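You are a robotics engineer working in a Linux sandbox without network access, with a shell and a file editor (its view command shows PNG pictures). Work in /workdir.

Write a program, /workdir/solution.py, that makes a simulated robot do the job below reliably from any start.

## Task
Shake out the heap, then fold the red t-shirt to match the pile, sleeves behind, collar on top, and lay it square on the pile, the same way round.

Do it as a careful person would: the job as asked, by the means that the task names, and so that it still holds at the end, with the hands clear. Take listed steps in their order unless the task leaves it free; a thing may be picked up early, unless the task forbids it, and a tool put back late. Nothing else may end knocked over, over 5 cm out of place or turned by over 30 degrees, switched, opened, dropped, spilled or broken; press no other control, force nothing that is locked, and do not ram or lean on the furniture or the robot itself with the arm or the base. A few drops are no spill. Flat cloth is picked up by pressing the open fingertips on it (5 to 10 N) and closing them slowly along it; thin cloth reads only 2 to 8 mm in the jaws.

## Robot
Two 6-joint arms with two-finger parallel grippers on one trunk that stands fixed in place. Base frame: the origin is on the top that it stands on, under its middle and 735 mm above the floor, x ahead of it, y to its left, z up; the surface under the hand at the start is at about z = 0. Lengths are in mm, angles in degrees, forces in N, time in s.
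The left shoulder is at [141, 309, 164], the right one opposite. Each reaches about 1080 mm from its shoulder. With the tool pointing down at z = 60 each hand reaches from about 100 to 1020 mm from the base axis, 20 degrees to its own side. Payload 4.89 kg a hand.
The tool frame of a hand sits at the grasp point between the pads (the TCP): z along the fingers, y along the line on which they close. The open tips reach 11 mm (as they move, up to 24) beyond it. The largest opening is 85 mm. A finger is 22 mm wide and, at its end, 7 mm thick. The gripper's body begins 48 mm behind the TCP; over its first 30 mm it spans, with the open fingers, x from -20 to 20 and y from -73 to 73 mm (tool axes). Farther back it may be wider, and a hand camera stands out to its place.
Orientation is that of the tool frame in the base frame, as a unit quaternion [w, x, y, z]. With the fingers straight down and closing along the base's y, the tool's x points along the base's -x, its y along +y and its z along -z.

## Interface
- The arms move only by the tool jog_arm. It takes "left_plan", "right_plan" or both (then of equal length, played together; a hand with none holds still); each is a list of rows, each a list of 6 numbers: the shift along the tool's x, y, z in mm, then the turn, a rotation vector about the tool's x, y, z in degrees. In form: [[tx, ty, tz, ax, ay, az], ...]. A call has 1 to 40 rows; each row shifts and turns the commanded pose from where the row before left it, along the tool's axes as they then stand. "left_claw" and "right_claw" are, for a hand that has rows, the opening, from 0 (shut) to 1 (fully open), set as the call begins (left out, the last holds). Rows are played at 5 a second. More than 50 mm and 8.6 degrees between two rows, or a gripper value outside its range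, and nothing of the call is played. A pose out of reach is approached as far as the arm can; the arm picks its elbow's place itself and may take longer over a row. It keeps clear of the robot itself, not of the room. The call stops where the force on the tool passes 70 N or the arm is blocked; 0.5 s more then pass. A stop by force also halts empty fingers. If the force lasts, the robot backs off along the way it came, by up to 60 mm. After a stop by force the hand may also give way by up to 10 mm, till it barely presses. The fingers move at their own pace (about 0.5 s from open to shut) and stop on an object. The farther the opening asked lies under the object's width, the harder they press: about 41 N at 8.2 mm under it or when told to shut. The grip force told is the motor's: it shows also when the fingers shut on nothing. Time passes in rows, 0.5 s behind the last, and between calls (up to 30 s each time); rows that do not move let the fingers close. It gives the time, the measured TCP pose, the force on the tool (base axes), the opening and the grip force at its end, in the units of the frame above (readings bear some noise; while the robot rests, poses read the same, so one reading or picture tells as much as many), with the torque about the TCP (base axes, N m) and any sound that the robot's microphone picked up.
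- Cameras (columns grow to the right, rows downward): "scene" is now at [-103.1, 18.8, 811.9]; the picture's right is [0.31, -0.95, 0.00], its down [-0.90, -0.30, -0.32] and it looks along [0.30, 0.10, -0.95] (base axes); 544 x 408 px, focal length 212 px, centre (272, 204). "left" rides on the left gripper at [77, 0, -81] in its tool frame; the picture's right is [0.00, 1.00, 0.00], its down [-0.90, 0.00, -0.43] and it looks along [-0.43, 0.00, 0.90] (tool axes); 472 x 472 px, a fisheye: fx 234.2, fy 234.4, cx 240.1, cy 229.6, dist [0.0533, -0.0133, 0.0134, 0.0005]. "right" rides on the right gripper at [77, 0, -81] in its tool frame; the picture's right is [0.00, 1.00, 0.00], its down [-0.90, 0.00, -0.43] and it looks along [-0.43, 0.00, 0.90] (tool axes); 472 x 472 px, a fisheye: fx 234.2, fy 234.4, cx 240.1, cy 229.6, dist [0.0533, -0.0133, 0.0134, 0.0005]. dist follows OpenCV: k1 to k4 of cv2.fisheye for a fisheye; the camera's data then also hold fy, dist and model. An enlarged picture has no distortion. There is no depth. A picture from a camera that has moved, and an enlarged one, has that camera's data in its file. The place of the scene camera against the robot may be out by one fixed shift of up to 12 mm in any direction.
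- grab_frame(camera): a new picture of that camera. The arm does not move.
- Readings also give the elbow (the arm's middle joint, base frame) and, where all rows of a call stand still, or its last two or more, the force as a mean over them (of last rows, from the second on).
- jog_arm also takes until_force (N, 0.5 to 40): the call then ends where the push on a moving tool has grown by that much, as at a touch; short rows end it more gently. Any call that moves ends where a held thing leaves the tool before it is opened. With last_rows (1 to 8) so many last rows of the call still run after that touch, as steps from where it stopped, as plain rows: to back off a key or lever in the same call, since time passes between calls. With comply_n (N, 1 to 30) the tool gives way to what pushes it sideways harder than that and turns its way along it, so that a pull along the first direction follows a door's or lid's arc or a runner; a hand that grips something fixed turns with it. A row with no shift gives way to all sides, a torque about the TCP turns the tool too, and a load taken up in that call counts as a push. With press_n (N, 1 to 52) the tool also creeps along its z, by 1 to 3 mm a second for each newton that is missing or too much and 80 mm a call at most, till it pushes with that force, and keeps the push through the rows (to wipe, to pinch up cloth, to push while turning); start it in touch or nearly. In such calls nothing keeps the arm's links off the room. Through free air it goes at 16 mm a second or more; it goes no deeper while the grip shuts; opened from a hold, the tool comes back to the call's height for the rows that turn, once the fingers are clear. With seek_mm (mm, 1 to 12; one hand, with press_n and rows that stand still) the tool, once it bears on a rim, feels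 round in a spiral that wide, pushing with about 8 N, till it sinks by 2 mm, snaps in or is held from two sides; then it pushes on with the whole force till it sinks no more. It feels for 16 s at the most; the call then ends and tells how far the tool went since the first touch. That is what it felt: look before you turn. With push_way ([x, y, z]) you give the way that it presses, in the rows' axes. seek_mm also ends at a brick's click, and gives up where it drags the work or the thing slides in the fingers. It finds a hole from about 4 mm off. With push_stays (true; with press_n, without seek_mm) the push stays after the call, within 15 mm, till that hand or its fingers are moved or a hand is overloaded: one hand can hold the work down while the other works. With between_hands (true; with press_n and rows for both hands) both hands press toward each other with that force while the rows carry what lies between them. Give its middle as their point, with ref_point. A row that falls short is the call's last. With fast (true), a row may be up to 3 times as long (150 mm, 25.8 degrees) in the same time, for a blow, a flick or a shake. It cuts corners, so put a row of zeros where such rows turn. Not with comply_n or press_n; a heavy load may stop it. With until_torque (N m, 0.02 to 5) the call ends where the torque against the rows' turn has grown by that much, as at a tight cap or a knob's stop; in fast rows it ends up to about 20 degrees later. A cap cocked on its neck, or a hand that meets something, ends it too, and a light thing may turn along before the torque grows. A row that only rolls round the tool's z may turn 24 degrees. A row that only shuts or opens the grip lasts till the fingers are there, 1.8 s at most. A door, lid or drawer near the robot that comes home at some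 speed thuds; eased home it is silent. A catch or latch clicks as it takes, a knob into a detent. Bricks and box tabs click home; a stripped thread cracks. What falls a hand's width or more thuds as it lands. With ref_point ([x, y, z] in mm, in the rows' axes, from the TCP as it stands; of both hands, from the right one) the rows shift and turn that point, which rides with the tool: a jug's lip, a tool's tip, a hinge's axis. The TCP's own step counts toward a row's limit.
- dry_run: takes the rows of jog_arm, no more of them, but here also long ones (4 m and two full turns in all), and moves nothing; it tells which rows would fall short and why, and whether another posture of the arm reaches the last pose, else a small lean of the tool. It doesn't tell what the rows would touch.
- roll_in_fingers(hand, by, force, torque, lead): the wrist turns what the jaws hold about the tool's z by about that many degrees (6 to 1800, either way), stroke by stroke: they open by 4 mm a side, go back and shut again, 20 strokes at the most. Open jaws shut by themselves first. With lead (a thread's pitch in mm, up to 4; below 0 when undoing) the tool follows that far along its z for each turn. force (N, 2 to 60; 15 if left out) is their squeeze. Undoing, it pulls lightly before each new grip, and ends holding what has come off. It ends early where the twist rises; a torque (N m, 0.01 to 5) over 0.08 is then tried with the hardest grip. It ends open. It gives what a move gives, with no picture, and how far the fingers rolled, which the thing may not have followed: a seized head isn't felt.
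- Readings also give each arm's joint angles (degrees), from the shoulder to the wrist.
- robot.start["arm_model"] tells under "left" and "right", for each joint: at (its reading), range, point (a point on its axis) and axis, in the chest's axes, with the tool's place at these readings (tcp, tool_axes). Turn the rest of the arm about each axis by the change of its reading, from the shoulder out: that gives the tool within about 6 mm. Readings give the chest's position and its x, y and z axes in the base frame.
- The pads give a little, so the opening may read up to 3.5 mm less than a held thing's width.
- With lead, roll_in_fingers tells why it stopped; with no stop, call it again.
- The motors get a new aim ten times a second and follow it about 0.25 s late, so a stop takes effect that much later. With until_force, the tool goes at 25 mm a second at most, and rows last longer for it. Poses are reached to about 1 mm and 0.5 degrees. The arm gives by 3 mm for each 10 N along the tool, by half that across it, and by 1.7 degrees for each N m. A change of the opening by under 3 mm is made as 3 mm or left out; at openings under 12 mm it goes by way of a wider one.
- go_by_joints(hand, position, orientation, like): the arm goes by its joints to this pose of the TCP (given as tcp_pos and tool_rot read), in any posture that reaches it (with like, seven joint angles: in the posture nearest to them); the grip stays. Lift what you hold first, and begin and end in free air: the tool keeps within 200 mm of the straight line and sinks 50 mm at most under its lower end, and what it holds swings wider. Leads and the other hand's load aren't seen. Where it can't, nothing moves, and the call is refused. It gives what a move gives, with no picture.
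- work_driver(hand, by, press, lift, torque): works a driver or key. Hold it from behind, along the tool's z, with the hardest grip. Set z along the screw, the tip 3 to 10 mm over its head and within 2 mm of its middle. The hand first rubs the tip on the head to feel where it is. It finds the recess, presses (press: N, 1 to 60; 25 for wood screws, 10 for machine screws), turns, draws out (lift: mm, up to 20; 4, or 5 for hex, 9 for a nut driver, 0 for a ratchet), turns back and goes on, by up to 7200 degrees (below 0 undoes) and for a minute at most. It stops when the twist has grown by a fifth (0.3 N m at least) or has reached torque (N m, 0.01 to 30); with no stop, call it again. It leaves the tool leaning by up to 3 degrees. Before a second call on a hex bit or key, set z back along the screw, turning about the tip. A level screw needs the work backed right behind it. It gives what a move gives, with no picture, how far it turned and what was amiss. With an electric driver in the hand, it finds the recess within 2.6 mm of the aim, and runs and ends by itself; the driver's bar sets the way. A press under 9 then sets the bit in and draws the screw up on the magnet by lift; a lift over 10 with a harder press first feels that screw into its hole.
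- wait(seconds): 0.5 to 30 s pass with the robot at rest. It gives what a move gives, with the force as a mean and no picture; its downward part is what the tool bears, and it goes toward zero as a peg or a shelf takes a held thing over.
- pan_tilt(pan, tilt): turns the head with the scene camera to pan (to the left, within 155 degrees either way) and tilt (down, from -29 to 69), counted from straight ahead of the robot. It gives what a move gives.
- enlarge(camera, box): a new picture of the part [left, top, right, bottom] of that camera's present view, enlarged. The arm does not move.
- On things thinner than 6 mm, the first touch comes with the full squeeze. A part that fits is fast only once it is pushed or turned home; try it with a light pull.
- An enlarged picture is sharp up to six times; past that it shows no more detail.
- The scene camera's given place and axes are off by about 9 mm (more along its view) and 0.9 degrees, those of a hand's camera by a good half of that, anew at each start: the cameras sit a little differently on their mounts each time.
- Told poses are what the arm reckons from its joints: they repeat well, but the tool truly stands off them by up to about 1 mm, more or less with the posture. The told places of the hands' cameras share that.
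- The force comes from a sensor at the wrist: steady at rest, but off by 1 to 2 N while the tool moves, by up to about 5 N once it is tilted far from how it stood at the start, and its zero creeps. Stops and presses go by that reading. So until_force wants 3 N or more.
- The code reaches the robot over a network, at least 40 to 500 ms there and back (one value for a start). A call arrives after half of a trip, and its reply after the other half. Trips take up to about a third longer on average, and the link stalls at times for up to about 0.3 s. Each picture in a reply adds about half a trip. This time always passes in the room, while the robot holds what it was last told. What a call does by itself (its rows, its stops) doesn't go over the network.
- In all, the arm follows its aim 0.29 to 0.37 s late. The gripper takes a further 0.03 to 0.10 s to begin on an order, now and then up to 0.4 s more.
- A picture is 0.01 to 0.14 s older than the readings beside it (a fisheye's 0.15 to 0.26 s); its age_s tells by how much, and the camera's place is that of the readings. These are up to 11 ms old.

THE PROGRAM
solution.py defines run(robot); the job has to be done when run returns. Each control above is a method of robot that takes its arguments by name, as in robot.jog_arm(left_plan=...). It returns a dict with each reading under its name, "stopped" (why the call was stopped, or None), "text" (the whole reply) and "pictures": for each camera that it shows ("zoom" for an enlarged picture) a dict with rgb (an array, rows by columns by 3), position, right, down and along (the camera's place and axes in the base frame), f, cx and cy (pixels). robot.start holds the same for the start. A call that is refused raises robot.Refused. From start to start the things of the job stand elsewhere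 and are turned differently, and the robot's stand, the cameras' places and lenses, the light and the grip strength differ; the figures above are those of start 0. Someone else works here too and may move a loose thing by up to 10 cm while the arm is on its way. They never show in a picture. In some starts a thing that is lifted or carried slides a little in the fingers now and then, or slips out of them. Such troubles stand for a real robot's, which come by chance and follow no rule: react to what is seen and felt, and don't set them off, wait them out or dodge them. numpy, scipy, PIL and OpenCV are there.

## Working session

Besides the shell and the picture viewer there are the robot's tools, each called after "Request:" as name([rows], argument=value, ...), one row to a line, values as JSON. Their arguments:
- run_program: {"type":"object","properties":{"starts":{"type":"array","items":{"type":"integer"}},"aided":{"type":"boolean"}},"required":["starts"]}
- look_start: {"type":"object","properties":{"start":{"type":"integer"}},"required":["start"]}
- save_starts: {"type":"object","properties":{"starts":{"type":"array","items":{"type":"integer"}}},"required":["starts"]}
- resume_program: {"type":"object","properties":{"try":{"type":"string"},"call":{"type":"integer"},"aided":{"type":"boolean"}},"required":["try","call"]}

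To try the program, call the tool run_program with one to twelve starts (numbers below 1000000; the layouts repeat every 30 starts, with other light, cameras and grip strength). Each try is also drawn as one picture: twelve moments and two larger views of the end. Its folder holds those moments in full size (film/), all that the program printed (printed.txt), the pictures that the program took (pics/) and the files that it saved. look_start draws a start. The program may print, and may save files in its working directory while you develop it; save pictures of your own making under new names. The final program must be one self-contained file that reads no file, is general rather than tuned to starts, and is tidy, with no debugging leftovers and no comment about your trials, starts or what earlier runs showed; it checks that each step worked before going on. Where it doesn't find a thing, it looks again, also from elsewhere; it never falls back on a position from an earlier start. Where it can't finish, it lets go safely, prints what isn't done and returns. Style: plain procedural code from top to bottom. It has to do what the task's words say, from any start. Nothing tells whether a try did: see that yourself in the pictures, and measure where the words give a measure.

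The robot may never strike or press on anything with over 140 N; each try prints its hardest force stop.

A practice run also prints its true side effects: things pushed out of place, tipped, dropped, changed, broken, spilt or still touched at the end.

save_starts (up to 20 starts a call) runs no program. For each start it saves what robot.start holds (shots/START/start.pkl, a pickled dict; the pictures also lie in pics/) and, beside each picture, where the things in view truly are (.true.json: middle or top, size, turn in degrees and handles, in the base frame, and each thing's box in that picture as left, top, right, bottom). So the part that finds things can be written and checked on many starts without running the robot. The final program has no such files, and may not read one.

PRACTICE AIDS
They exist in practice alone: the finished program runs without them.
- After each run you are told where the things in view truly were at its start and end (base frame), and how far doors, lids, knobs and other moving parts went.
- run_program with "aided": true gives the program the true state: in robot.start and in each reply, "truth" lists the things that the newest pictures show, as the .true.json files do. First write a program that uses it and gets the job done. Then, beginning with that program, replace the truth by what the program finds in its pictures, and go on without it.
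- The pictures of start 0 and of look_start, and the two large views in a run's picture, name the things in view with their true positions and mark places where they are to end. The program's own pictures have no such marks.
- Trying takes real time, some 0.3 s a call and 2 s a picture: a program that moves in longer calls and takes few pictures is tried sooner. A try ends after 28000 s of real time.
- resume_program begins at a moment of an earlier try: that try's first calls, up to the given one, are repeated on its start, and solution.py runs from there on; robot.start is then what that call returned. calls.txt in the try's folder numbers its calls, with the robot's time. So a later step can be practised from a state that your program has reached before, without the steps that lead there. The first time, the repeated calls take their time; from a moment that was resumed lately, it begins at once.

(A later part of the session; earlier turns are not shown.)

View /tmp/t.png

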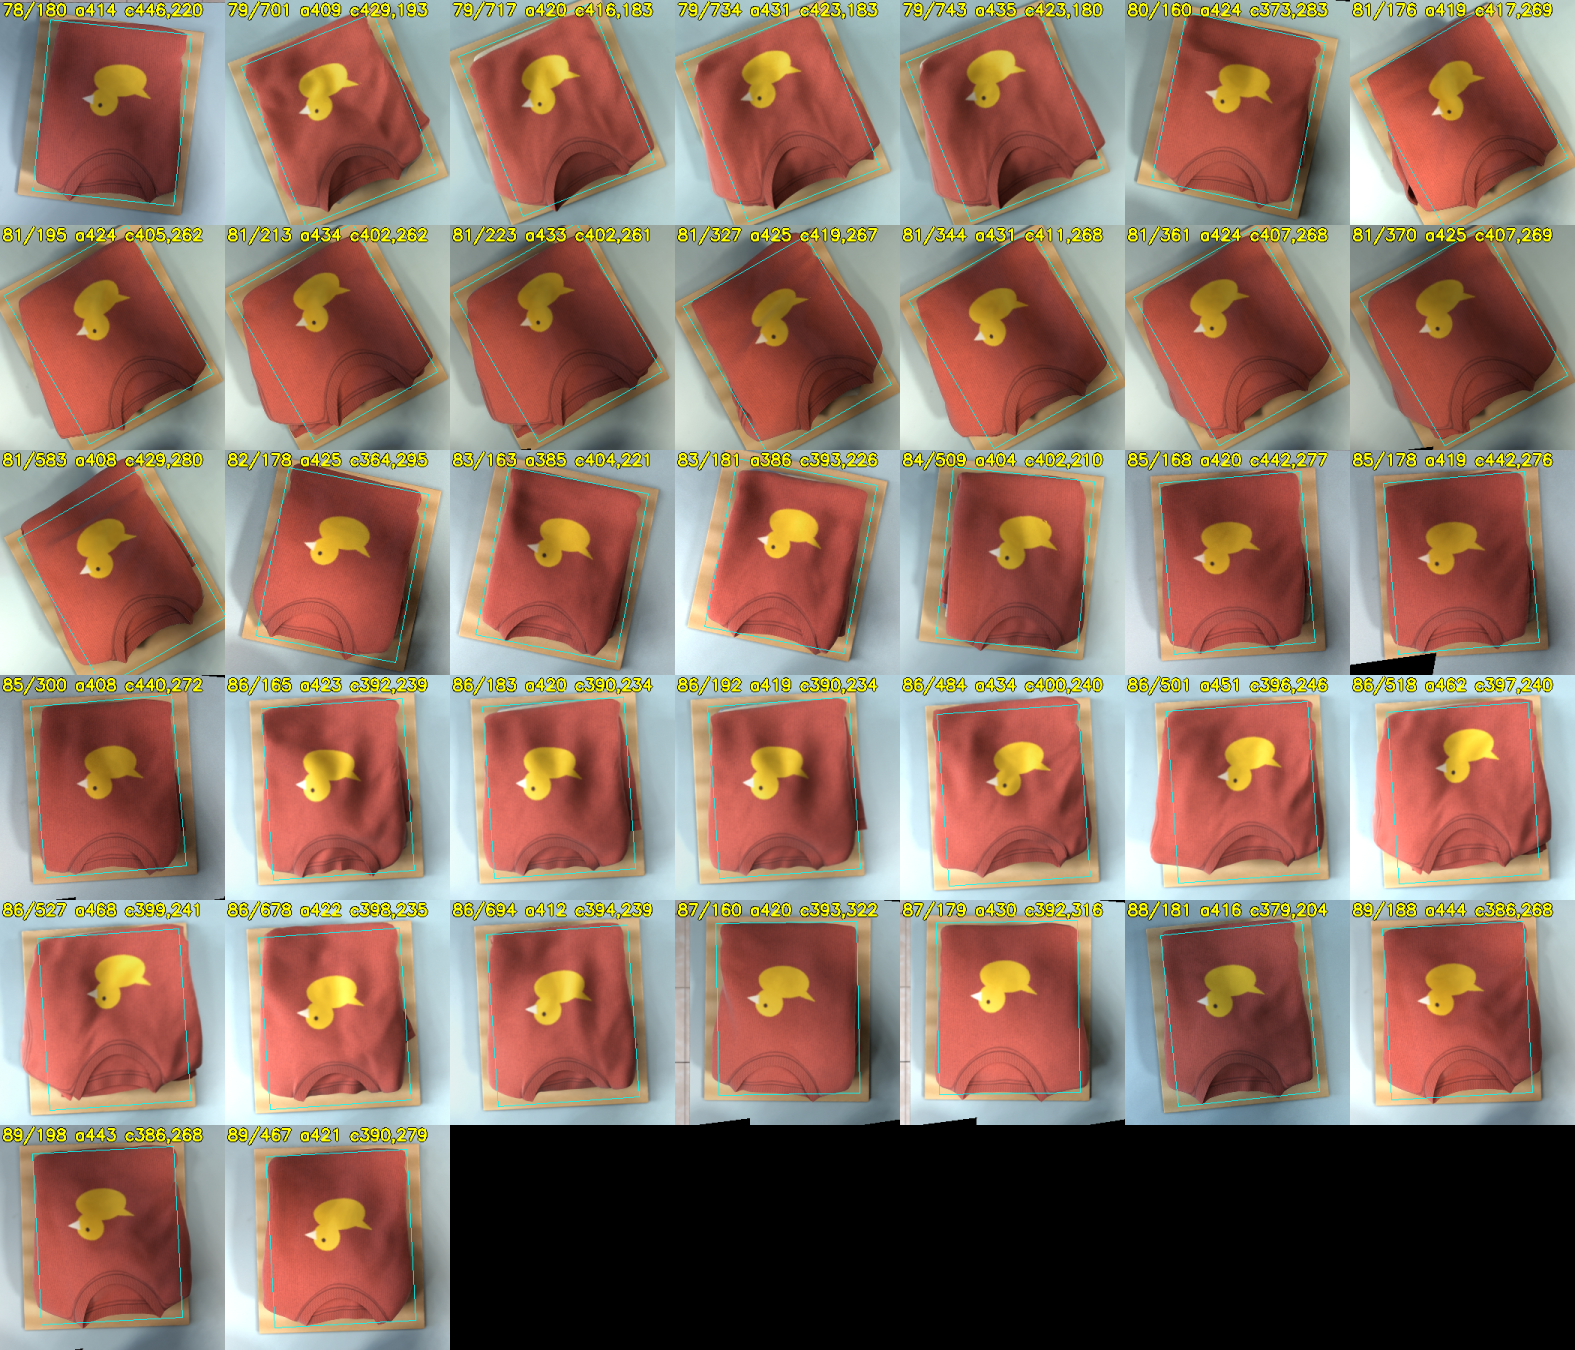

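```bash
cd /workdir; ls; wc -l src/*; cat src/a_arms.py
```

```text
build.sh
dev
pics
runs
shots
solution.py
src
start0
  330 src/a_arms.py
  239 src/b_see.py
  124 src/c_shape.py
  212 src/d_open.py
  168 src/e_fold.py
    1 src/z_53.py
    2 src/z_70.py
   63 src/z_dbg.py
   66 src/z_exp.py
   31 src/z_lay.py
   29 src/z_probe.py
    8 src/z_truthhem.py
 1273 total
"""Shakes out the red t-shirt, folds it like the shirts on the pile and lays it on top of them."""
from contextlib import suppress
from itertools import combinations, islice, permutations, product

import cv2
import numpy as np
from scipy import ndimage
from scipy.optimize import least_squares
from scipy.spatial.distance import cdist
from scipy.spatial.transform import Rotation

HANDS = ("left", "right")
SIDE = {"left": 1, "right": -1}
ARM_BASE = {"left": np.array([60.0, 420.0]), "right": np.array([60.0, -420.0])}
TIP = 23.0                      # from the TCP to the ends of the nearly shut fingers
WRIST = 242.0                   # from the TCP back to the wrist
PRESS = 8.0                     # N, of the fingertips on the cloth
UP = np.array([0.0, 0.0, 1.0])

BOARD_TOP, PILE_TOP = 10.0, 52.0
BOARD_SIZE = (280.0, 250.0)
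PILE_LENGTH, PILE_WIDTH = 229.0, 189.0
SHIRT_LENGTH = 428.0
GAIN_IN_TURNING = 15.0          # the folded shirt grows this much longer as it is turned over by its fold
ROUNDS, ATTEMPTS = 16, 4

now = {}                        # the robot's latest readings
room = {}                       # what has been seen of the table, the pile and the camera's own error


class Trouble(Exception):
    """A step did not work out."""


# ---------------------------------------------------------------- small geometry

def unit(v):
    return np.asarray(v, float) / (np.linalg.norm(v) + 1e-9)


def distance(a, b):
    return np.linalg.norm(np.subtract(a, b))


def heading(v):
    return np.degrees(np.arctan2(v[1], v[0]))


def along(angle):
    return np.array([np.cos(np.radians(angle)), np.sin(np.radians(angle))])


def wrap(angle):
    return (angle + 180) % 360 - 180


def at(xy, z):
    return np.array([xy[0], xy[1], z], float)


def to_table(frame, points):
    """Points given along and across a frame (x, y, heading), in the base frame."""
    return frame[:2] + np.asarray(points, float) @ np.array([along(frame[2]), along(frame[2] + 90)])


def to_frame(frame, points):
    return (np.asarray(points, float) - frame[:2]) @ np.array([along(frame[2]), along(frame[2] + 90)]).T


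# ---------------------------------------------------------------- arms
# A pose is the place of a hand's fingertips and the rotation of its tool.

def note(reply):
    now.update(reply)
    return reply


def pose(hand):
    w, x, y, z = now[hand + "_tool_rot"]
    rot = Rotation.from_quat([x, y, z, w])
    return now[hand + "_tcp_pos"] + TIP * rot.apply(UP), rot


def shifted(hand_pose, by):
    return hand_pose[0] + by, hand_pose[1]


def down(yaw, pitch=0.0):
    """Fingers down, closing across `yaw`, their tips swung toward `yaw` by `pitch`."""
    return Rotation.from_euler("ZY", [yaw, 180 - pitch], degrees=True)


def yaw_of(rot):
    return heading(rot.apply([0, 1, 0])) - 90


def leaning(rot, toward, angle):
    """The rotation with the wrist leant over the fingertips toward a level direction."""
    return Rotation.from_rotvec(np.cross(UP, at(unit(toward), 0)) * np.radians(angle)) * rot


def bearing(hand, p):
    """The heading of the arm whose wrist is over p."""
    reach = p[:2] - ARM_BASE[hand]
    return heading(reach) + SIDE[hand] * np.degrees(np.arcsin(134 / max(np.linalg.norm(reach), 134)))


def joints(hand, p, rot):
    """Where the shoulder, the elbow and the three wrist joints stand in a pose."""
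    shoulder, fingers = at(ARM_BASE[hand], 164), rot.apply(UP)
    third = p - (WRIST + TIP) * fingers
    ahead = at(along(bearing(hand, third)), 0)
    second = third - 100 * unit(np.cross(fingers, np.cross(UP, ahead)))
    first = second + SIDE[hand] * 134 * np.cross(UP, ahead)
    span = distance(first, shoulder)
    rise = np.arctan2((first - shoulder)[2], (first - shoulder) @ ahead)
    rise += np.arccos(np.clip((425 ** 2 + span ** 2 - 392 ** 2) / (850 * span), -1, 1))
    return shoulder, shoulder + 425 * (np.cos(rise) * ahead + np.sin(rise) * UP), first, second, third


def roll_of(hand, p, rot):
    """The last joint's angle."""
    *_, second, third = joints(hand, p, rot)
    return heading(rot.inv().apply(second - third))


def gap_to_pile(points):
    """How far the points are from the pile, if that has been found."""
    if "pile" not in room:
        return np.full(len(points), np.inf)
    places = np.c_[np.abs(to_frame(room["pile"], points[:, :2])), points[:, 2]]
    return np.linalg.norm(np.maximum(places - (PILE_LENGTH / 2, PILE_WIDTH / 2, PILE_TOP), 0), axis=1)


def comfortable(hand, p, rot):
    """Whether the arm takes this pose well within its limits, with its elbow over the table and clear of the pile."""
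    shoulder, elbow, first, _, third = joints(hand, p, rot)
    knuckles_and_camera = p + rot.apply([(0, 30, -58), (0, -30, -58), (77, 0, -104)])
    return (distance(third[:2], shoulder[:2]) > 175 and 170 < distance(first, shoulder) < 785 and first[2] > 100
            and elbow[0] > (-70 if hand == "left" else -220) and abs(roll_of(hand, p, rot)) < 162
            and np.all(gap_to_pile(np.vstack([knuckles_and_camera, first])) > (30, 30, 45, 105)))


def balls(hand, p, rot):
    """The arm as balls (x, y, z, radius): upper arm, forearm, wrist, gripper and camera."""
    shoulder, elbow, first, second, third = joints(hand, p, rot)
    chain = [elbow, first, second, third, p - 100 * rot.apply(UP)]
    upper = np.linspace(shoulder, elbow, 8) + second - first
    lower = np.vstack([np.linspace(a, b, 7) for a, b in zip(chain, chain[1:])])
    return np.vstack([np.insert(upper, 3, 75, 1), np.insert(lower, 3, 50, 1), [*(p + rot.apply([77, 0, -104])), 20]])


def clearance(poses):
    """The gap between the two arms; a hand without a pose stands where it is."""
    left, right = (balls(h, *poses.get(h, pose(h))) for h in HANDS)
    return (cdist(left[:, :3], right[:, :3]) - left[:, 3:] - right[:, 3]).min()


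def within_reach(hand, p, rot):
    """The pose, leant to or from the arm's base as little as reach allows."""
    for lean in sorted(range(-70, 71, 5), key=abs):
        leant = leaning(rot, p[:2] - ARM_BASE[hand], lean)
        if comfortable(hand, p, leant):
            return p, leant
    raise Trouble(f"the {hand} hand cannot reach {np.round(p)}")


def apart(poses):
    """The poses within reach, the wrists leant away from each other as little as keeps the arms clear."""
    middle = np.mean([p for p, _ in poses.values()], 0)
    for leans in sorted(product(range(0, 41, 10), repeat=len(poses)), key=np.linalg.norm):
        leant = {h: within_reach(h, p, leaning(rot, (p - middle)[:2], lean)) for (h, (p, rot)), lean in zip(poses.items(), leans)}
        if clearance(leant) > 30:
            return leant
    raise Trouble("the arms would be in each other's way")


def hover(hand, p, yaw):
    return within_reach(hand, np.asarray(p, float), down(yaw))


def leg(hand, a, b):
    """The way from pose a to pose b as a function of 0..1, and its turn in degrees; the wrist avoids its stop."""
    first, last = a[1].apply(UP), b[1].apply(UP)
    swing = unit(np.cross(first, last)) * np.arccos(np.clip(first @ last, -1, 1))
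    short = ((Rotation.from_rotvec(swing) * a[1]).inv() * b[1]).as_rotvec()[2]

    def way(spin, t):
        return a[0] + (b[0] - a[0]) * t, Rotation.from_rotvec(swing * t) * a[1] * Rotation.from_rotvec(UP * spin * t)

    middle = (roll_of(hand, *a) + roll_of(hand, *b)) / 2
    spin = min(short, short - np.copysign(2 * np.pi, short), key=lambda s: abs(roll_of(hand, *way(s, 0.5)) - middle))
    return lambda t: way(spin, t), np.degrees(np.hypot(np.linalg.norm(swing), spin))


def route(stations, step=45, turn=8.2, ease=1):
    """Row-sized poses through the stations (each a pose by hand), the hands in step with each other.

    A running mean over `ease` rows rounds the path; over one swing of the hanging shirt (5 rows) it keeps it still.
    """
    paths = {h: [pose(h)] for h in stations[0]}
    for station in stations:
        legs = {h: leg(h, paths[h][-1], station[h]) for h in paths}
        count = max(max(distance(station[h][0], paths[h][-1][0]) / step, legs[h][1] / turn) for h in paths)
        count = max(1, int(np.ceil(count)))
        for h in paths:
            paths[h] += [legs[h][0](k / count) for k in range(1, count + 1)]
    for h, path in paths.items():
        path = path[:1] * (ease - 1) + path[1:] + path[-1:] * (ease - 1)
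        windows = [path[i:i + ease] for i in range(len(path) - ease + 1)]
        paths[h] = [(np.mean([p for p, _ in w], 0), Rotation.concatenate([r for _, r in w]).mean()) for w in windows]
    return paths


def as_rows(hand, path):
    tools = [(p - TIP * rot.apply(UP), rot) for p, rot in [pose(hand)] + path]
    return [np.r_[r0.inv().apply(p1 - p0), (r0.inv() * r1).as_rotvec(degrees=True)].tolist()
            for (p0, r0), (p1, r1) in zip(tools, tools[1:])]


def play(robot, paths, opening=None, fast=False):
    """Plays the poses row by row; `opening` (mm) is set as they begin."""
    rows = {h: as_rows(h, path) for h, path in paths.items()}
    for first in range(0, max(map(len, rows.values())), 40):
        call = {h + "_plan": r[first:first + 40] for h, r in rows.items()}
        if opening is not None:
            call.update({h + "_claw": opening / 85 for h in rows})
        reply = note(robot.jog_arm(fast=fast, **call))
        if reply["stopped"]:
            raise Trouble(reply["stopped"])


def move(robot, stations, opening=None, step=45, ease=1):
    play(robot, route(stations, step, ease=ease), opening)
    if any(distance(pose(h)[0], p) > 20 for h, (p, _) in stations[-1].items()):
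        raise Trouble("a hand fell short of its aim")


def in_reach(robot, stations):
    """Whether the arms can pass through these stations without meeting each other or the trunk."""
    paths = route(stations, step=70, turn=20)
    if min(clearance(dict(zip(paths, poses))) for poses in zip(*paths.values())) < 10:
        return False
    paths = route(stations, step=200, turn=45)
    try:
        return "fall short" not in robot.dry_run(**{h + "_plan": as_rows(h, p) for h, p in paths.items()})["text"]
    except robot.Refused:
        return False


def holds(hand):
    return 1.2 < now[hand + "_gripper_width"] < 22


def check_hold(hands):
    if not all(map(holds, hands)):
        raise Trouble("the cloth is not in the fingers")


def pinch_poses(hand, p, inward, other):
    """The poses that set both fingertips down round p, each with a cost, the best first.

    The best close along `inward`, stand upright and keep the camera away from `other`, where the other hand works.
    """
    options = []
    for turn in range(0, 360, 15):
        yaw = heading(inward) + turn
        cost = 0.8 * abs(turn % 180 - 90) + 0.02 * abs(wrap(yaw - heading(p[:2] - ARM_BASE[hand])))
        cost += 60 * max(0, -along(yaw) @ unit((other - p)[:2])) * (distance(other, p) < 250)
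        options += [(cost + abs(pitch), yaw, pitch) for pitch in range(-40, 41, 5)]
    for cost, yaw, pitch in sorted(options):
        grip = p + UP * 11 * abs(np.sin(np.radians(pitch))), down(yaw, pitch)
        if comfortable(hand, *grip) and comfortable(hand, *shifted(grip, 90 * UP)):
            yield cost, grip


def approach(grips):
    return [apart({h: (p + 190 * UP, down(yaw_of(rot))) for h, (p, rot) in grips.items()}),
            {h: shifted(grip, 90 * UP) for h, grip in grips.items()},
            {h: (p - 14 * rot.apply(UP), rot) for h, (p, rot) in grips.items()}]


def plan_grips(robot, choices):
    """Pinch poses for the first choice that the arms can take; it gives each hand a point and the way into the cloth."""
    for choice in choices:
        others = [p for p, _ in reversed(choice.values())]
        poses = [islice(pinch_poses(h, *spot, other), 60) for (h, spot), other in zip(choice.items(), others)]
        options = sorted(product(*poses), key=lambda option: sum(cost for cost, _ in option))
        options = ({h: grip for h, (_, grip) in zip(choice, option)} for option in options[:1500])
        for grips in islice((grips for grips in options if clearance(grips) > 25), 0, 60, 4):
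            with suppress(Trouble):
                if in_reach(robot, approach(grips) + [grips]):
                    return grips
    raise Trouble("the cloth is out of reach there")


def press(robot, hands, rows, opening):
    call = {h + "_plan": [[0] * 6] * rows for h in hands} | {h + "_claw": opening / 85 for h in hands}
    if note(robot.jog_arm(press_n=PRESS, **call))["stopped"]:
        raise Trouble(now["stopped"])


def pinch(robot, choices, opening):
    """Presses the open fingertips on the cloth and shuts them along it; further in if they come up empty."""
    for further in (0, 9):
        grips = plan_grips(robot, [{h: (p + at(further * way, 0), way) for h, (p, way) in c.items()} for c in choices])
        move(robot, approach(grips), opening)
        for rows in (7, 5, 5, 5):
            press(robot, grips, rows, opening)
            if all(now[h + "_force"][2] > 3 for h in grips):
                break
        press(robot, grips, 3, 0)
        if all(map(holds, grips)):
            return grips
        let_go(robot, grips, opening=opening)
    raise Trouble("the fingers get no hold on the cloth")


def let_go(robot, hands, onward=(0, 0), opening=34):
    """Opens the fingers and draws them up, and a little onward so that the cloth falls that way."""
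    steps = ((0, 0), (8, 5), (20, 17), (28, 50), (28, 90))
    stations = [{h: shifted(pose(h), at(on * unit(onward), up)) for h in hands} for on, up in steps]
    with suppress(Trouble):
        stations[-2:] = [apart(station) for station in stations[-2:]]
    play(robot, route(stations), opening)


def shake(robot, hands, stroke, times):
    play(robot, {h: [shifted(pose(h), k * np.array(stroke)) for k in [1, 0] * times + [0]] for h in hands}, fast=True)
    check_hold(hands)
```

```bash
cd /workdir; cat src/e_fold.py
```

```text
# ---------------------------------------------------------------- folding

def fold_over(robot, choices, opening):
    """Pinches the cloth and turns it over in a low arc; each choice gives the hands a start and an end point."""
    grips = pinch(robot, [{h: (a, unit((b - a)[:2])) for h, (a, b) in choice.items()} for choice in choices], opening)
    arcs = {}
    for h, (start, rot) in grips.items():
        end = min((ends for choice in choices for ends in choice.values()), key=lambda ends: distance(ends[0], start))[1]
        onward, height = (end - start)[:2], max(0.38 * distance(start, end), 26)
        arcs[h] = [(start + (end - start) * t + UP * height * 4 * t * (1 - t), leaning(rot, onward, 40 * t))
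                   for t in (1 - np.cos(np.pi * np.arange(1, 8) / 7)) / 2]
    move(robot, [apart(dict(zip(arcs, poses))) for poses in zip(*arcs.values())], opening=0)
    check_hold(grips)
    let_go(robot, grips, onward, opening=30)


def fold_side(robot, view, frame, side, sleeve_z):
    """Folds one side, with its sleeve, onto the back; a little further at the hem, which is to lie hidden."""
    ways = []
    for u, fold, z in ((320, PILE_WIDTH / 2 + 1.5, sleeve_z), (28, PILE_WIDTH / 2 - 11, 17)):
        v = edge_at(view, frame, side, u) - 12
        while support(to_table(frame, (u, side * (v + 4)))) > 0:
            v -= 2
        start, end = to_table(frame, [(u, side * v), (u, side * (2 * fold - v))])
        ways.append((at(start, 0), at(end, z)))
    fold_over(robot, [dict(zip(HANDS, ways)), dict(zip(HANDS, ways[::-1]))], 30)
    view = look(robot, tiles=1)
    if np.max(side * to_frame(frame, view["outline"])[:, 1]) > PILE_WIDTH / 2 + 22:
        raise Trouble("a side of the shirt does not stay folded")
    return view


def fold_sides(robot, view, frame):
    """Folds both sides, the second sleeve high over the first, and checks the width across the shoulders."""
    view = fold_side(robot, view, frame, 1, 22)
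    view = fold_side(robot, view, frame, -1, 36)
    width = np.mean([edge_at(view, frame, 1, u) + edge_at(view, frame, -1, u) for u in (280, 320, 360)])
    if abs(width - PILE_WIDTH) > 19:
        raise Trouble(f"the shoulders are folded {width:.0f} mm wide")
    return view


def fold_hem(robot, view, frame):
    """Folds the hem up to just short of the collar, which makes the shirt as long as the pile; gives the way it heads."""
    near, far = to_table(frame, [(u, (edge_at(view, frame, 1, u) - edge_at(view, frame, -1, u)) / 2) for u in (45, 340)])
    frame = np.r_[near, heading(far - near)]
    outline = to_frame(frame, view["outline"])
    ways = {}
    for h in HANDS:
        v = SIDE[h] * (edge_at(view, frame, SIDE[h], 0) - 24)
        u = outline[np.abs(outline[:, 1] - v) < 5, 0].min(initial=0) + 17
        start, end = to_table(frame, [(u, v), (outline[:, 0].max() - 54, v)])
        ways[h] = (at(start, 0), at(end, 30))
    fold_over(robot, [ways], 36)
    return frame[2]


# ---------------------------------------------------------------- onto the pile

def lift_by_fold(robot, view, toward_collar, z):
    """Lifts the folded shirt by its fold till it hangs with its front to the robot; gives the hands' twists."""
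    frame, (length, _) = rectangle(view["outline"], toward_collar)
    outline = to_frame(frame, view["outline"])
    fold = outline[outline[:, 0] < 40 - length / 2]
    spots = []
    for side in (1, -1):
        v = (fold[:, 1].max() + fold[:, 1].min()) / 2 + side * (np.ptp(fold[:, 1]) / 2 - 24)
        u = fold[np.abs(fold[:, 1] - v) < 5, 0].min(initial=40 - length / 2) + 15
        spots.append((at(to_table(frame, (u, v)), z), along(frame[2])))
    twists = twists_of(pinch(robot, [left_and_right(*spots)], 46))
    *start, _, line, span = line_now()
    rising = [(*(start + on * along(frame[2])), z + up, line, span) for on, up in ((70, 110), (130, length + 35))]
    carry(robot, rising, twists, ease=3)
    return twists


def lay_on_pile(robot, length, twists):
    """Sets the hanging shirt's collar on that of the pile and lays the rest down behind it, keeping it taut."""
    pile, high, (x, y, _, line, span) = room["pile"], PILE_TOP + length + 25, line_now()

    def over(short, z):
        return np.array([*to_table(pile, (length / 2 - 24 - short, 0)), z, pile[2] + 90, span])

    carry(robot, [(x, y, high, line, span), over(length + 10, high)], twists)
    laying = ((length + 5, length - 12, 0), (0.66 * length, 0.66 * length, 20), (60, 85, 40), (22, 50, 55), (0, 26, 55))
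    move(robot, [on_line(over(short, PILE_TOP + z), twists, lean) for short, z, lean in laying], step=30, ease=3)
    check_hold(HANDS)
    let_go(robot, HANDS, along(pile[2]), opening=36)


def off_the_pile(view):
    """How far the shirt's four edges lie outside those of the pile: far, left, near and right."""
    outline = to_frame(room["pile"], view["outline"])
    return np.r_[outline.max(0), -outline.min(0)] - np.tile((PILE_LENGTH / 2, PILE_WIDTH / 2), 2)


def sticking_out(view, frame):
    """How far any cloth stands out beyond the run of the folded shirt's two sides and of its fold."""
    edges = [[edge_at(view, frame + (0, 0, turn), 1, u, band=2) for u in range(-80, 81, 4)] for turn in (0, -90, 180)]
    return np.max(np.max(edges, 1) - np.median(edges, 1))


def collar_off_middle(view):
    """How far the collar lies to one side of the folded shirt's middle; infinite if it does not show."""
    frame, (length, _) = rectangle(view["outline"], room["pile"][2])
    collar = find_collar(view, to_table(frame, (-length / 2, 0)))
    return np.inf if collar is None else abs(to_frame(frame, collar)[1])


def lies_neatly(view, leeway):
    """Whether the shirt lies square on the pile and smooth, with its collar showing and nothing sticking out."""
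    frame, (length, _) = rectangle(view["outline"], room["pile"][2])
    top = ndimage.binary_erosion(view["mask"], iterations=10)
    top &= np.linalg.norm(to_frame(frame, GRID) + (length / 2, 0), axis=-1) > 88
    return (np.abs(off_the_pile(view)).max() < 17 + 5 * leeway and abs(frame[2] - room["pile"][2]) < 5.5 + 3 * leeway
            and sticking_out(view, frame) < 12 + 3 * leeway and creasing(view, top) < 0.075 * (1 + leeway)
            and np.isfinite(collar_off_middle(view)))


def checked_size(view, near, size):
    measured = rectangle(view["outline"], near)[1]
    if np.any(np.abs(measured - size) > 22):
        raise Trouble(f"the folded shirt measures {np.round(measured)}")
    return measured


def stack(robot, toward_collar):
    """Turns the folded shirt over onto the pile, and lays it anew while it does not lie neatly."""
    find_pile(robot)
    view, z = look(robot, z=14, tiles=1), 4
    length = checked_size(view, toward_collar, (PILE_LENGTH - GAIN_IN_TURNING, PILE_WIDTH))[0]
    for leeway in (0, 0.5, 1):
        lay_on_pile(robot, length, lift_by_fold(robot, view, toward_collar, z))
        if pile_has_moved(robot):
            raise Trouble("the pile is no longer where it was")
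        view = look(robot, room["pile"][:2], z=PILE_TOP + 14)
        if not view["front"]:
            raise Trouble("the shirt's front is not on top")
        if lies_neatly(view, leeway):
            checked_size(view, room["pile"][2], (PILE_LENGTH, PILE_WIDTH))
            if collar_off_middle(view) > 18:
                raise Trouble("the collar is not in the middle")
            return
        toward_collar, z = room["pile"][2] + 180, PILE_TOP + 4
    raise Trouble("the shirt does not lie neatly on the pile")


def run(robot):
    note(robot.start)
    first = LOOKOUTS[1]
    for _ in range(ATTEMPTS):
        try:
            if "board" not in room:
                find_table_edge(robot)
                find_camera_error(robot)
                find_table_edge(robot)
                find_pile(robot)
            view, frame = shake_out(robot, first)
            view = fold_sides(robot, view, frame)
            stack(robot, fold_hem(robot, view, frame))
            return
        except (Trouble, robot.Refused) as trouble:
            print("this attempt failed:", trouble)
            put_down(robot)
            first = WORK
    print("not done: the shirt does not lie folded on the pile")
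```

```bash
cd /workdir; cat src/b_see.py src/c_shape.py
```

```text
# ---------------------------------------------------------------- seeing
# A plan is a picture of the table from straight above, one pixel a millimetre.

ORIGIN = np.array([-80, -740])
GRID = np.moveaxis(np.mgrid[-80:700, -740:560], 0, -1).astype(np.float32)
WORK = np.array([400.0, -190.0])        # the middle of the free part of the table
LOOKOUTS = (WORK, np.array([150.0, 100.0]), np.array([400.0, 240.0]), np.array([400.0, -480.0]))


def project(camera, points):
    axes = np.array([camera["right"], camera["down"], camera["along"]], np.float32)
    seen = (points - np.float32(camera["position"])) @ axes.T
    flat = seen[..., :2] / np.maximum(seen[..., 2:], 1e-3)
    if camera.get("model") == "fisheye":
        radius = np.linalg.norm(flat, axis=-1, keepdims=True) + 1e-9
        angle = np.arctan(radius)
        flat *= angle * np.polyval([*camera["dist"][::-1], 1], angle ** 2) / radius
    return np.float32(flat * [camera["f"], camera.get("fy", camera["f"])] + [camera["cx"], camera["cy"]])


def plan_of(pictures, z):
    """Blends the pictures, their exposures matched, into a plan of the level z."""
    points = np.dstack([GRID, np.full(GRID.shape[:2], z, np.float32)])
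    total, weights = np.zeros(points.shape, np.float32), np.full((*points.shape[:2], 1), 1e-6, np.float32)
    for camera in pictures:
        pixels = project(camera, points) - 0.5
        margin = np.minimum(pixels, np.float32(camera["rgb"].shape[1::-1]) - 1 - pixels)
        weight = np.clip(np.minimum(margin[..., :1], margin[..., 1:]), 0, 30)
        colours = np.float32(cv2.remap(np.ascontiguousarray(camera["rgb"]), pixels, None, cv2.INTER_LINEAR))
        shared = (np.minimum(weight, weights) > 3)[..., 0]
        if shared.any():
            colours *= np.median((total[shared] / weights[shared] + 1) / (colours[shared] + 1), axis=0)
        total += weight * colours
        weights += weight
    return total / weights


def blurred(image, sigma):
    return cv2.GaussianBlur(np.float32(image), (0, 0), sigma)


def sample(image, points):
    return ndimage.map_coordinates(image, np.moveaxis(points - ORIGIN, -1, 0), order=1, mode="nearest")


def region(x_from, x_to, y_from, y_to):
    return (GRID[..., 0] > x_from) & (GRID[..., 0] < x_to) & (GRID[..., 1] > y_from) & (GRID[..., 1] < y_to)


def largest(mask, clean=3):
    """The largest patch of the mask, with specks dropped and holes filled."""
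    kernel = cv2.getStructuringElement(cv2.MORPH_ELLIPSE, (clean, clean))
    mask = cv2.morphologyEx(cv2.morphologyEx(np.uint8(mask), cv2.MORPH_OPEN, kernel), cv2.MORPH_CLOSE, kernel)
    patch = np.zeros_like(mask)
    contours = cv2.findContours(mask, cv2.RETR_EXTERNAL, cv2.CHAIN_APPROX_NONE)[0]
    if contours:
        cv2.fillPoly(patch, [max(contours, key=cv2.contourArea)], 1)
    return patch > 0


def shirt_masks(plan):
    """The shirt, the yellow print on its front, and its plain cloth."""
    r, g, b = cv2.split(blurred(plan, 1.0))
    red = (r > 1.4 * g + 3) & (np.abs(g - b) < 0.3 * (r - b))
    yellow = (g - b > 0.66 * (r - b)) & (r - b > 0.42 * r + 10)
    both = cv2.morphologyEx(np.uint8(red | yellow), cv2.MORPH_CLOSE, np.ones((5, 5), np.uint8)) > 0
    shirt = largest(both & region(-80, room["edge"] + 60, -725, 480))
    return shirt, yellow & shirt, red & shirt


def warmth(plan):
    """How much warmer each colour is than that of the table."""
    r, _, b = cv2.split(blurred(plan, 1.5))
    value = np.log((r + 2) / (b + 2))
    return value - np.median(value[region(60, 580, -500, 440) & (b > 20) & (value < 0.3)])


def rectangle(points, near):
    """The frame (x, y, heading) and size of the tightest rectangle, its heading within 45 degrees of `near`."""
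    middle, _, angle = cv2.minAreaRect(np.float32(points))
    frame = np.array([*middle, near + (angle - near + 45) % 90 - 45])
    return frame, np.ptp(to_frame(frame, points), axis=0)


def picture_of(reply):
    """The right hand's picture in a reply, its place corrected by what is known of the camera's error."""
    picture, = note(reply)["pictures"].values()
    return dict(picture, position=picture["position"] - pose("right")[1].apply(room.get("camera error", np.zeros(3))))


def picture_from_above(robot, xy, yaw=0):
    """Brings the right hand's camera over a point, with the left hand out of its way."""
    aside = (540, 260, 350) if xy[1] < -60 else (500, 580, 330)
    move(robot, [{"left": hover("left", aside, -10), "right": hover("right", at(xy + 77 * along(yaw), 375), yaw)}], 40)
    return picture_of(robot.grab_frame(camera="right"))


def close_ups(robot, camera, points, tiles):
    """Enlarged pictures, tiles by tiles of them, that together show the points."""
    pixels = project(camera, points)
    size = min(np.ptp(pixels, axis=0).max() + 24, 440)
    corner, half = (pixels.min(0) + pixels.max(0) - size) / 2, size / tiles / 2 + 8
    middles = [np.clip(corner + np.add(tile, 0.5) * size / tiles, half, 471 - half) for tile in np.ndindex(tiles, tiles)]
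    return [picture_of(robot.enlarge(camera="right", box=[int(v) for v in (*(m - half), *(m + half))])) for m in middles]


def find_table_edge(robot):
    """The x at which the table's colour ends."""
    warm = warmth(plan_of([picture_from_above(robot, WORK)], 0))[:, 240:740]
    beyond = (((np.abs(warm) < 0.15) | (warm > 0.9)).mean(1) < 0.3) & (GRID[:, 0, 0] > 500)
    if not beyond.any():
        raise Trouble("the table's far edge is not in sight")
    room["edge"] = float(GRID[beyond.argmax(), 0, 0])


def woodiness(picture):
    """The warmth of what is brown on the pile's side of the table."""
    plan = plan_of([picture], BOARD_TOP)
    r, g, b = cv2.split(blurred(plan, 1.5))
    return warmth(plan) * (np.abs(g - b - 0.52 * (r - b)) < 0.17 * (r - b)) * region(100, room["edge"] + 15, -150, 500)


def board_in(picture):
    """The wooden board under the pile, as a mask with its middle filled; None unless all of it is seen."""
    warm = woodiness(picture)
    for limit in (0.44, 0.52, 0.36, 0.6):
        wood = largest(warm > limit, 5)
        if wood.any():
            board = cv2.fillConvexPoly(np.zeros(wood.shape, np.uint8), cv2.convexHull(cv2.findNonZero(np.uint8(wood))), 1) > 0
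            size = rectangle(GRID[board], 0)[1]
            if np.all(np.abs(size - BOARD_SIZE) < 22) and board.sum() > 0.93 * size.prod():
                return board
    return None


def find_board(robot, first):
    for over in (first, LOOKOUTS[2], LOOKOUTS[2] - (50, 130), LOOKOUTS[2] + (20, 40)):
        picture = picture_from_above(robot, over)
        board = board_in(picture)
        if board is not None:
            return picture, board
    raise Trouble("the pile is not to be found")


def board_edges(picture, board):
    """The board's middle and length, from where its colour falls off most steeply."""
    r, _, b = cv2.split(blurred(plan_of([picture], BOARD_TOP), 1.0))
    frame, size = rectangle(GRID[board], 0)
    ends = []
    for k in range(4):
        out = size[k % 2] / 2 + np.arange(-9, 9, 0.25)
        band = np.stack(np.meshgrid(out, np.arange(-105, 105, 3), indexing="ij"), -1)
        fall = -np.gradient(sample((r - b) / (r + b + 1), to_table(frame + (0, 0, 90 * k), band)).mean(1))
        ends.append(np.average(out, weights=np.clip(fall - fall.max() / 2, 1e-9, None)))
    return to_table(frame, np.subtract(ends[:2], ends[2:]) / 2), ends[0] + ends[2]


def find_camera_error(robot):
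    """Looks at the board twice from one place, the hand turned half round in between.

    The camera's error to the side turns with the hand; its error in height shows in the board's length.
    """
    middle = GRID[find_board(robot, LOOKOUTS[2] - (0, 150))[1]].mean(0)
    room["pile"] = at(middle, 0)
    for aside in (150, 100, 60):
        sights = []
        for yaw in (0, 180):
            picture = picture_from_above(robot, middle - (0, aside), yaw)
            board = board_in(picture)
            if board is not None:
                sights.append((*board_edges(picture, board), pose("right")[1].as_matrix()))
        if len(sights) == 2:
            middles, lengths, turns = map(np.array, zip(*sights))
            too_high = (lengths.mean() / BOARD_SIZE[0] - 1) * (picture["position"][2] - BOARD_TOP)
            error = np.linalg.solve([*(turns[0] - turns[1])[:2], turns.mean(0)[2]], at(middles[0] - middles[1], too_high))
            if np.linalg.norm(error) < 30:
                room["camera error"] = error
                return


def pile_in(picture, board):
    """The frame and size of the pile's top shirt, which is paler than the wood round it."""
    warm = warmth(plan_of([picture], PILE_TOP - 8))
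    levels = np.uint8(np.clip(warm[board], 0, 1) * 255)
    limit = cv2.threshold(levels[levels > 20], 0, 255, cv2.THRESH_OTSU)[0] / 255
    top = largest((warm < limit) & (warm > limit - 0.5) & ndimage.binary_erosion(board, iterations=14), 9)
    return rectangle(GRID[top], 0) if top.any() else (np.zeros(3), np.zeros(2))


def find_pile(robot):
    """Measures where the pile stands, from straight above it."""
    over = room["pile"][:2]
    for other in ((0, 0), (20, -20), (-20, 20), (0, -30)):
        picture, board = find_board(robot, over)
        frame, size = pile_in(picture, board)
        over = GRID[board].mean(0) + other
        if distance(over, picture["position"][:2]) < 90 and np.all(np.abs(size - (PILE_LENGTH, PILE_WIDTH)) < 18):
            room.update(pile=frame, board=board)
            return
    raise Trouble("the pile's top shirt is not to be made out")


def pile_has_moved(robot):
    """Whether wood shows on the table well outside of where the board was."""
    wood = woodiness(picture_from_above(robot, room["pile"][:2])) > 0.5
    wood = ndimage.binary_opening(wood & region(100, room["edge"] - 5, -150, 460), iterations=3)
    return np.sum(wood & ~ndimage.binary_dilation(room["board"], iterations=11)) > 900


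def support(xy):
    """The height of what the cloth lies on at a point, taken generously."""
    if np.all(np.abs(to_frame(room["pile"], xy)) < (PILE_LENGTH / 2 + 25, PILE_WIDTH / 2 + 25)):
        return PILE_TOP + 3
    return BOARD_TOP if np.linalg.norm(GRID[room["board"]] - xy, axis=1).min() < 28 else 0.0


def view_of(pictures, z):
    plan = plan_of(pictures, z)
    mask, emblem, plain = shirt_masks(plan)
    if not mask.any():
        raise Trouble("the shirt has gone from the picture")
    contour = cv2.findContours(np.uint8(mask), cv2.RETR_EXTERNAL, cv2.CHAIN_APPROX_NONE)[0][0]
    outline = contour[:, 0, ::-1] + np.float32(ORIGIN)
    return {"plan": plan, "mask": mask, "plain": plain, "outline": outline, "front": emblem.sum() > 500}


def look(robot, first=WORK, z=4, tiles=2):
    """A sharp plan of the shirt, wherever it lies, with its mask and outline."""
    for over in (first, *LOOKOUTS):
        picture = picture_from_above(robot, over)
        points = GRID[shirt_masks(plan_of([picture], z))[0]]
        if len(points) > 18000 and distance(points.mean(0), over) > 190:
            picture = picture_from_above(robot, np.clip(points.mean(0), (120, -480), (450, 300)))
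            points = GRID[shirt_masks(plan_of([picture], z))[0]]
        if len(points) > 18000:
            return view_of(close_ups(robot, picture, np.insert(points[::20], 2, z, axis=1), tiles), z)
    raise Trouble("the shirt is not to be found")


# ---------------------------------------------------------------- the shirt's shape
# The shirt's frame stands in the middle of its hem and heads toward its collar.

HALF_BODY = ([(0, 0), (0, 153), (215, 153)], [(380, 137), (418, 60), (428, 50), (416, 35), (411, 0)])


def spaced(corners, gap=12):
    corners = np.array(corners, float)
    lengths = np.r_[0, np.cumsum(np.linalg.norm(np.diff(corners, axis=0), axis=1))]
    marks = np.arange(gap / 2, lengths[-1], gap)
    return np.c_[np.interp(marks, lengths, corners[:, 0]), np.interp(marks, lengths, corners[:, 1])]


BODY = np.vstack([spaced(part) * (1, side) for part in HALF_BODY for side in (1, -1)])


def inward_at(view, points, scale):
    soft = blurred(view["mask"], scale)
    slopes = np.stack([sample(slope, points) for slope in np.gradient(soft)], -1)
    return slopes / (np.linalg.norm(slopes, axis=-1, keepdims=True) + 1e-9), sample(soft, points)


def tips_of(view):
    """The outline's corners, each with the way into the cloth and its bluntness (0.25 for a right angle)."""
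    outline = view["outline"]
    inward, close = inward_at(view, outline, 13)
    wide = inward_at(view, outline, 30)[1]
    found = np.flatnonzero((close == ndimage.minimum_filter1d(close, 41, mode="wrap")) & (close < 0.45))
    return [{"index": i, "at": outline[i], "inward": inward[i], "blunt": (close[i] + wide[i]) / 2} for i in found]


def edge_at(view, frame, side, u, band=8):
    """How far the cloth reaches to one side of the frame, about u along it."""
    outline = to_frame(frame, view["outline"])
    return np.max(side * outline[np.abs(outline[:, 0] - u) < band, 1], initial=0)


def stitches(view):
    """How strongly a dark thread shows beside each point of the outline, from 4 mm inside it on."""
    rays = view["outline"][:, None] + inward_at(view, view["outline"], 7)[0][:, None] * np.arange(2, 25)[:, None]
    shade = sample(blurred(np.log(view["plan"][..., 0] + 5), 0.5), rays)
    shade = ndimage.uniform_filter1d(shade, 9, axis=0, mode="wrap")
    return np.minimum(shade[:, :-4], shade[:, 4:]) - shade[:, 2:-2]


def stretches(view, shortest, longest):
    """The outline's fairly straight stretches from corner to corner: the corners, the points' indices and places."""
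    outline = view["outline"]
    for a, b in permutations(tips_of(view), 2):
        arc = (a["index"] + np.arange((b["index"] - a["index"]) % len(outline))) % len(outline)
        places = to_frame(np.r_[a["at"], heading(b["at"] - a["at"])], outline[arc])
        if shortest < distance(a["at"], b["at"]) < longest and np.abs(places[:, 1]).max() < 45 and len(arc) < 1.2 * longest:
            yield a, b, arc, places


def find_hem(view, near=()):
    """The hem's two corners if they lie open: a single line of stitches joins them, where a seam has two.

    Corners at the two points `near`, where the hem was laid, count as well.
    """
    dips = stitches(view)
    apart = np.abs(np.arange(dips.shape[1]) - dips.argmax(1)[:, None])
    single = np.max(dips * (apart > 2) * (apart < 7), axis=1) < 0.3 * dips.max(1)
    single &= (dips.max(1) > 0.015) & (dips.argmax(1) > 1)
    single = ndimage.uniform_filter1d(np.float32(single), 25, mode="wrap") > 0.5
    hems = []
    for a, b, arc, places in stretches(view, 215, 335):
        runs, count = ndimage.label(single[arc])
        length = max((np.ptp(places[runs == k + 1, 0]) for k in range(count)), default=0)
        laid = len(near) == 2 and all(min(distance(tip["at"], p) for p in near) < 50 for tip in (a, b))
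        if (length > 122 or laid) and view["mask"].sum() > 72000:
            hems.append((length + 100 * laid - 400 * (a["blunt"] + b["blunt"]), a, b))
    return max(hems, key=lambda hem: hem[0])[1:] if hems else None


def frame_on(view, corners):
    """The shirt's frame, from the corners of its hem."""
    a, b = (corner["at"] for corner in corners)
    across = along(heading(a - b) + 90)
    return np.r_[(a + b) / 2, heading(across * np.sign((GRID[view["mask"]].mean(0) - a) @ across))]


def find_collar(view, near):
    """The middle between the collar's two tips, if its band shows at the outline about there.

    From the front, less of the band runs along the outline, and what lies behind may stand out beside its tips.
    """
    band = stitches(view)[:, 5:15].max(1) > 0.012
    widest, share = (142, 0.5) if view["front"] else (125, 0.75)
    for a, b, arc, places in stretches(view, 82, widest):
        middle = (a["at"] + b["at"]) / 2
        if distance(middle, near) < 28 and band[arc].mean() > share and 6 < np.abs(places[:, 1]).max() < 32:
            return middle
    return None


def creasing(view, zone):
    """How sharply light and shade change on the plain cloth within a mask."""
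    plain = ndimage.binary_erosion(view["plain"], iterations=4)
    shade = np.log(view["plan"][..., 0] + 5) * plain
    fine, coarse = (blurred(shade, sigma) / (blurred(plain, sigma) + 1e-6) for sigma in (2, 6))
    return np.percentile(np.abs(coarse - fine)[zone & plain], 98) if np.any(zone & plain) else np.inf


def lying_flat(view, leeway):
    """The shirt's frame if it lies smooth on its front with its collar out and away from the robot."""
    gap = ndimage.distance_transform_edt(view["mask"]) - ndimage.distance_transform_edt(~view["mask"])

    def misses(fit):
        return np.r_[sample(gap, to_table(fit, BODY * fit[3:])), 400 * (fit[3:] - 1)]

    guess = np.r_[GRID[view["mask"]].mean(0) - (215, 0), 0, 1, 1]
    fit = least_squares(misses, guess, loss="soft_l1", f_scale=3, x_scale=[1, 1, 0.3, 0.005, 0.005]).x
    miss = np.abs(misses(fit)[:-2])
    full_size = fit[3] > 0.955 - 0.02 * leeway and fit[4] > 1.012 - 0.035 * leeway
    if view["front"] or not full_size or abs(fit[2]) > 12 or np.mean(miss < 10) < 0.88 or miss.max() > 30:
        return None
    upper_back = np.all(np.abs(to_frame(fit, GRID) - (290, 0)) < 90, axis=-1)
    collar = find_collar(view, to_table(fit, (SHIRT_LENGTH * fit[3], 0)))
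    if creasing(view, upper_back) > 0.035 * (1 + leeway) or (collar is None and leeway < 1):
        return None
    return fit[:3] if collar is None else np.r_[fit[:2], heading(collar - fit[:2])]
```

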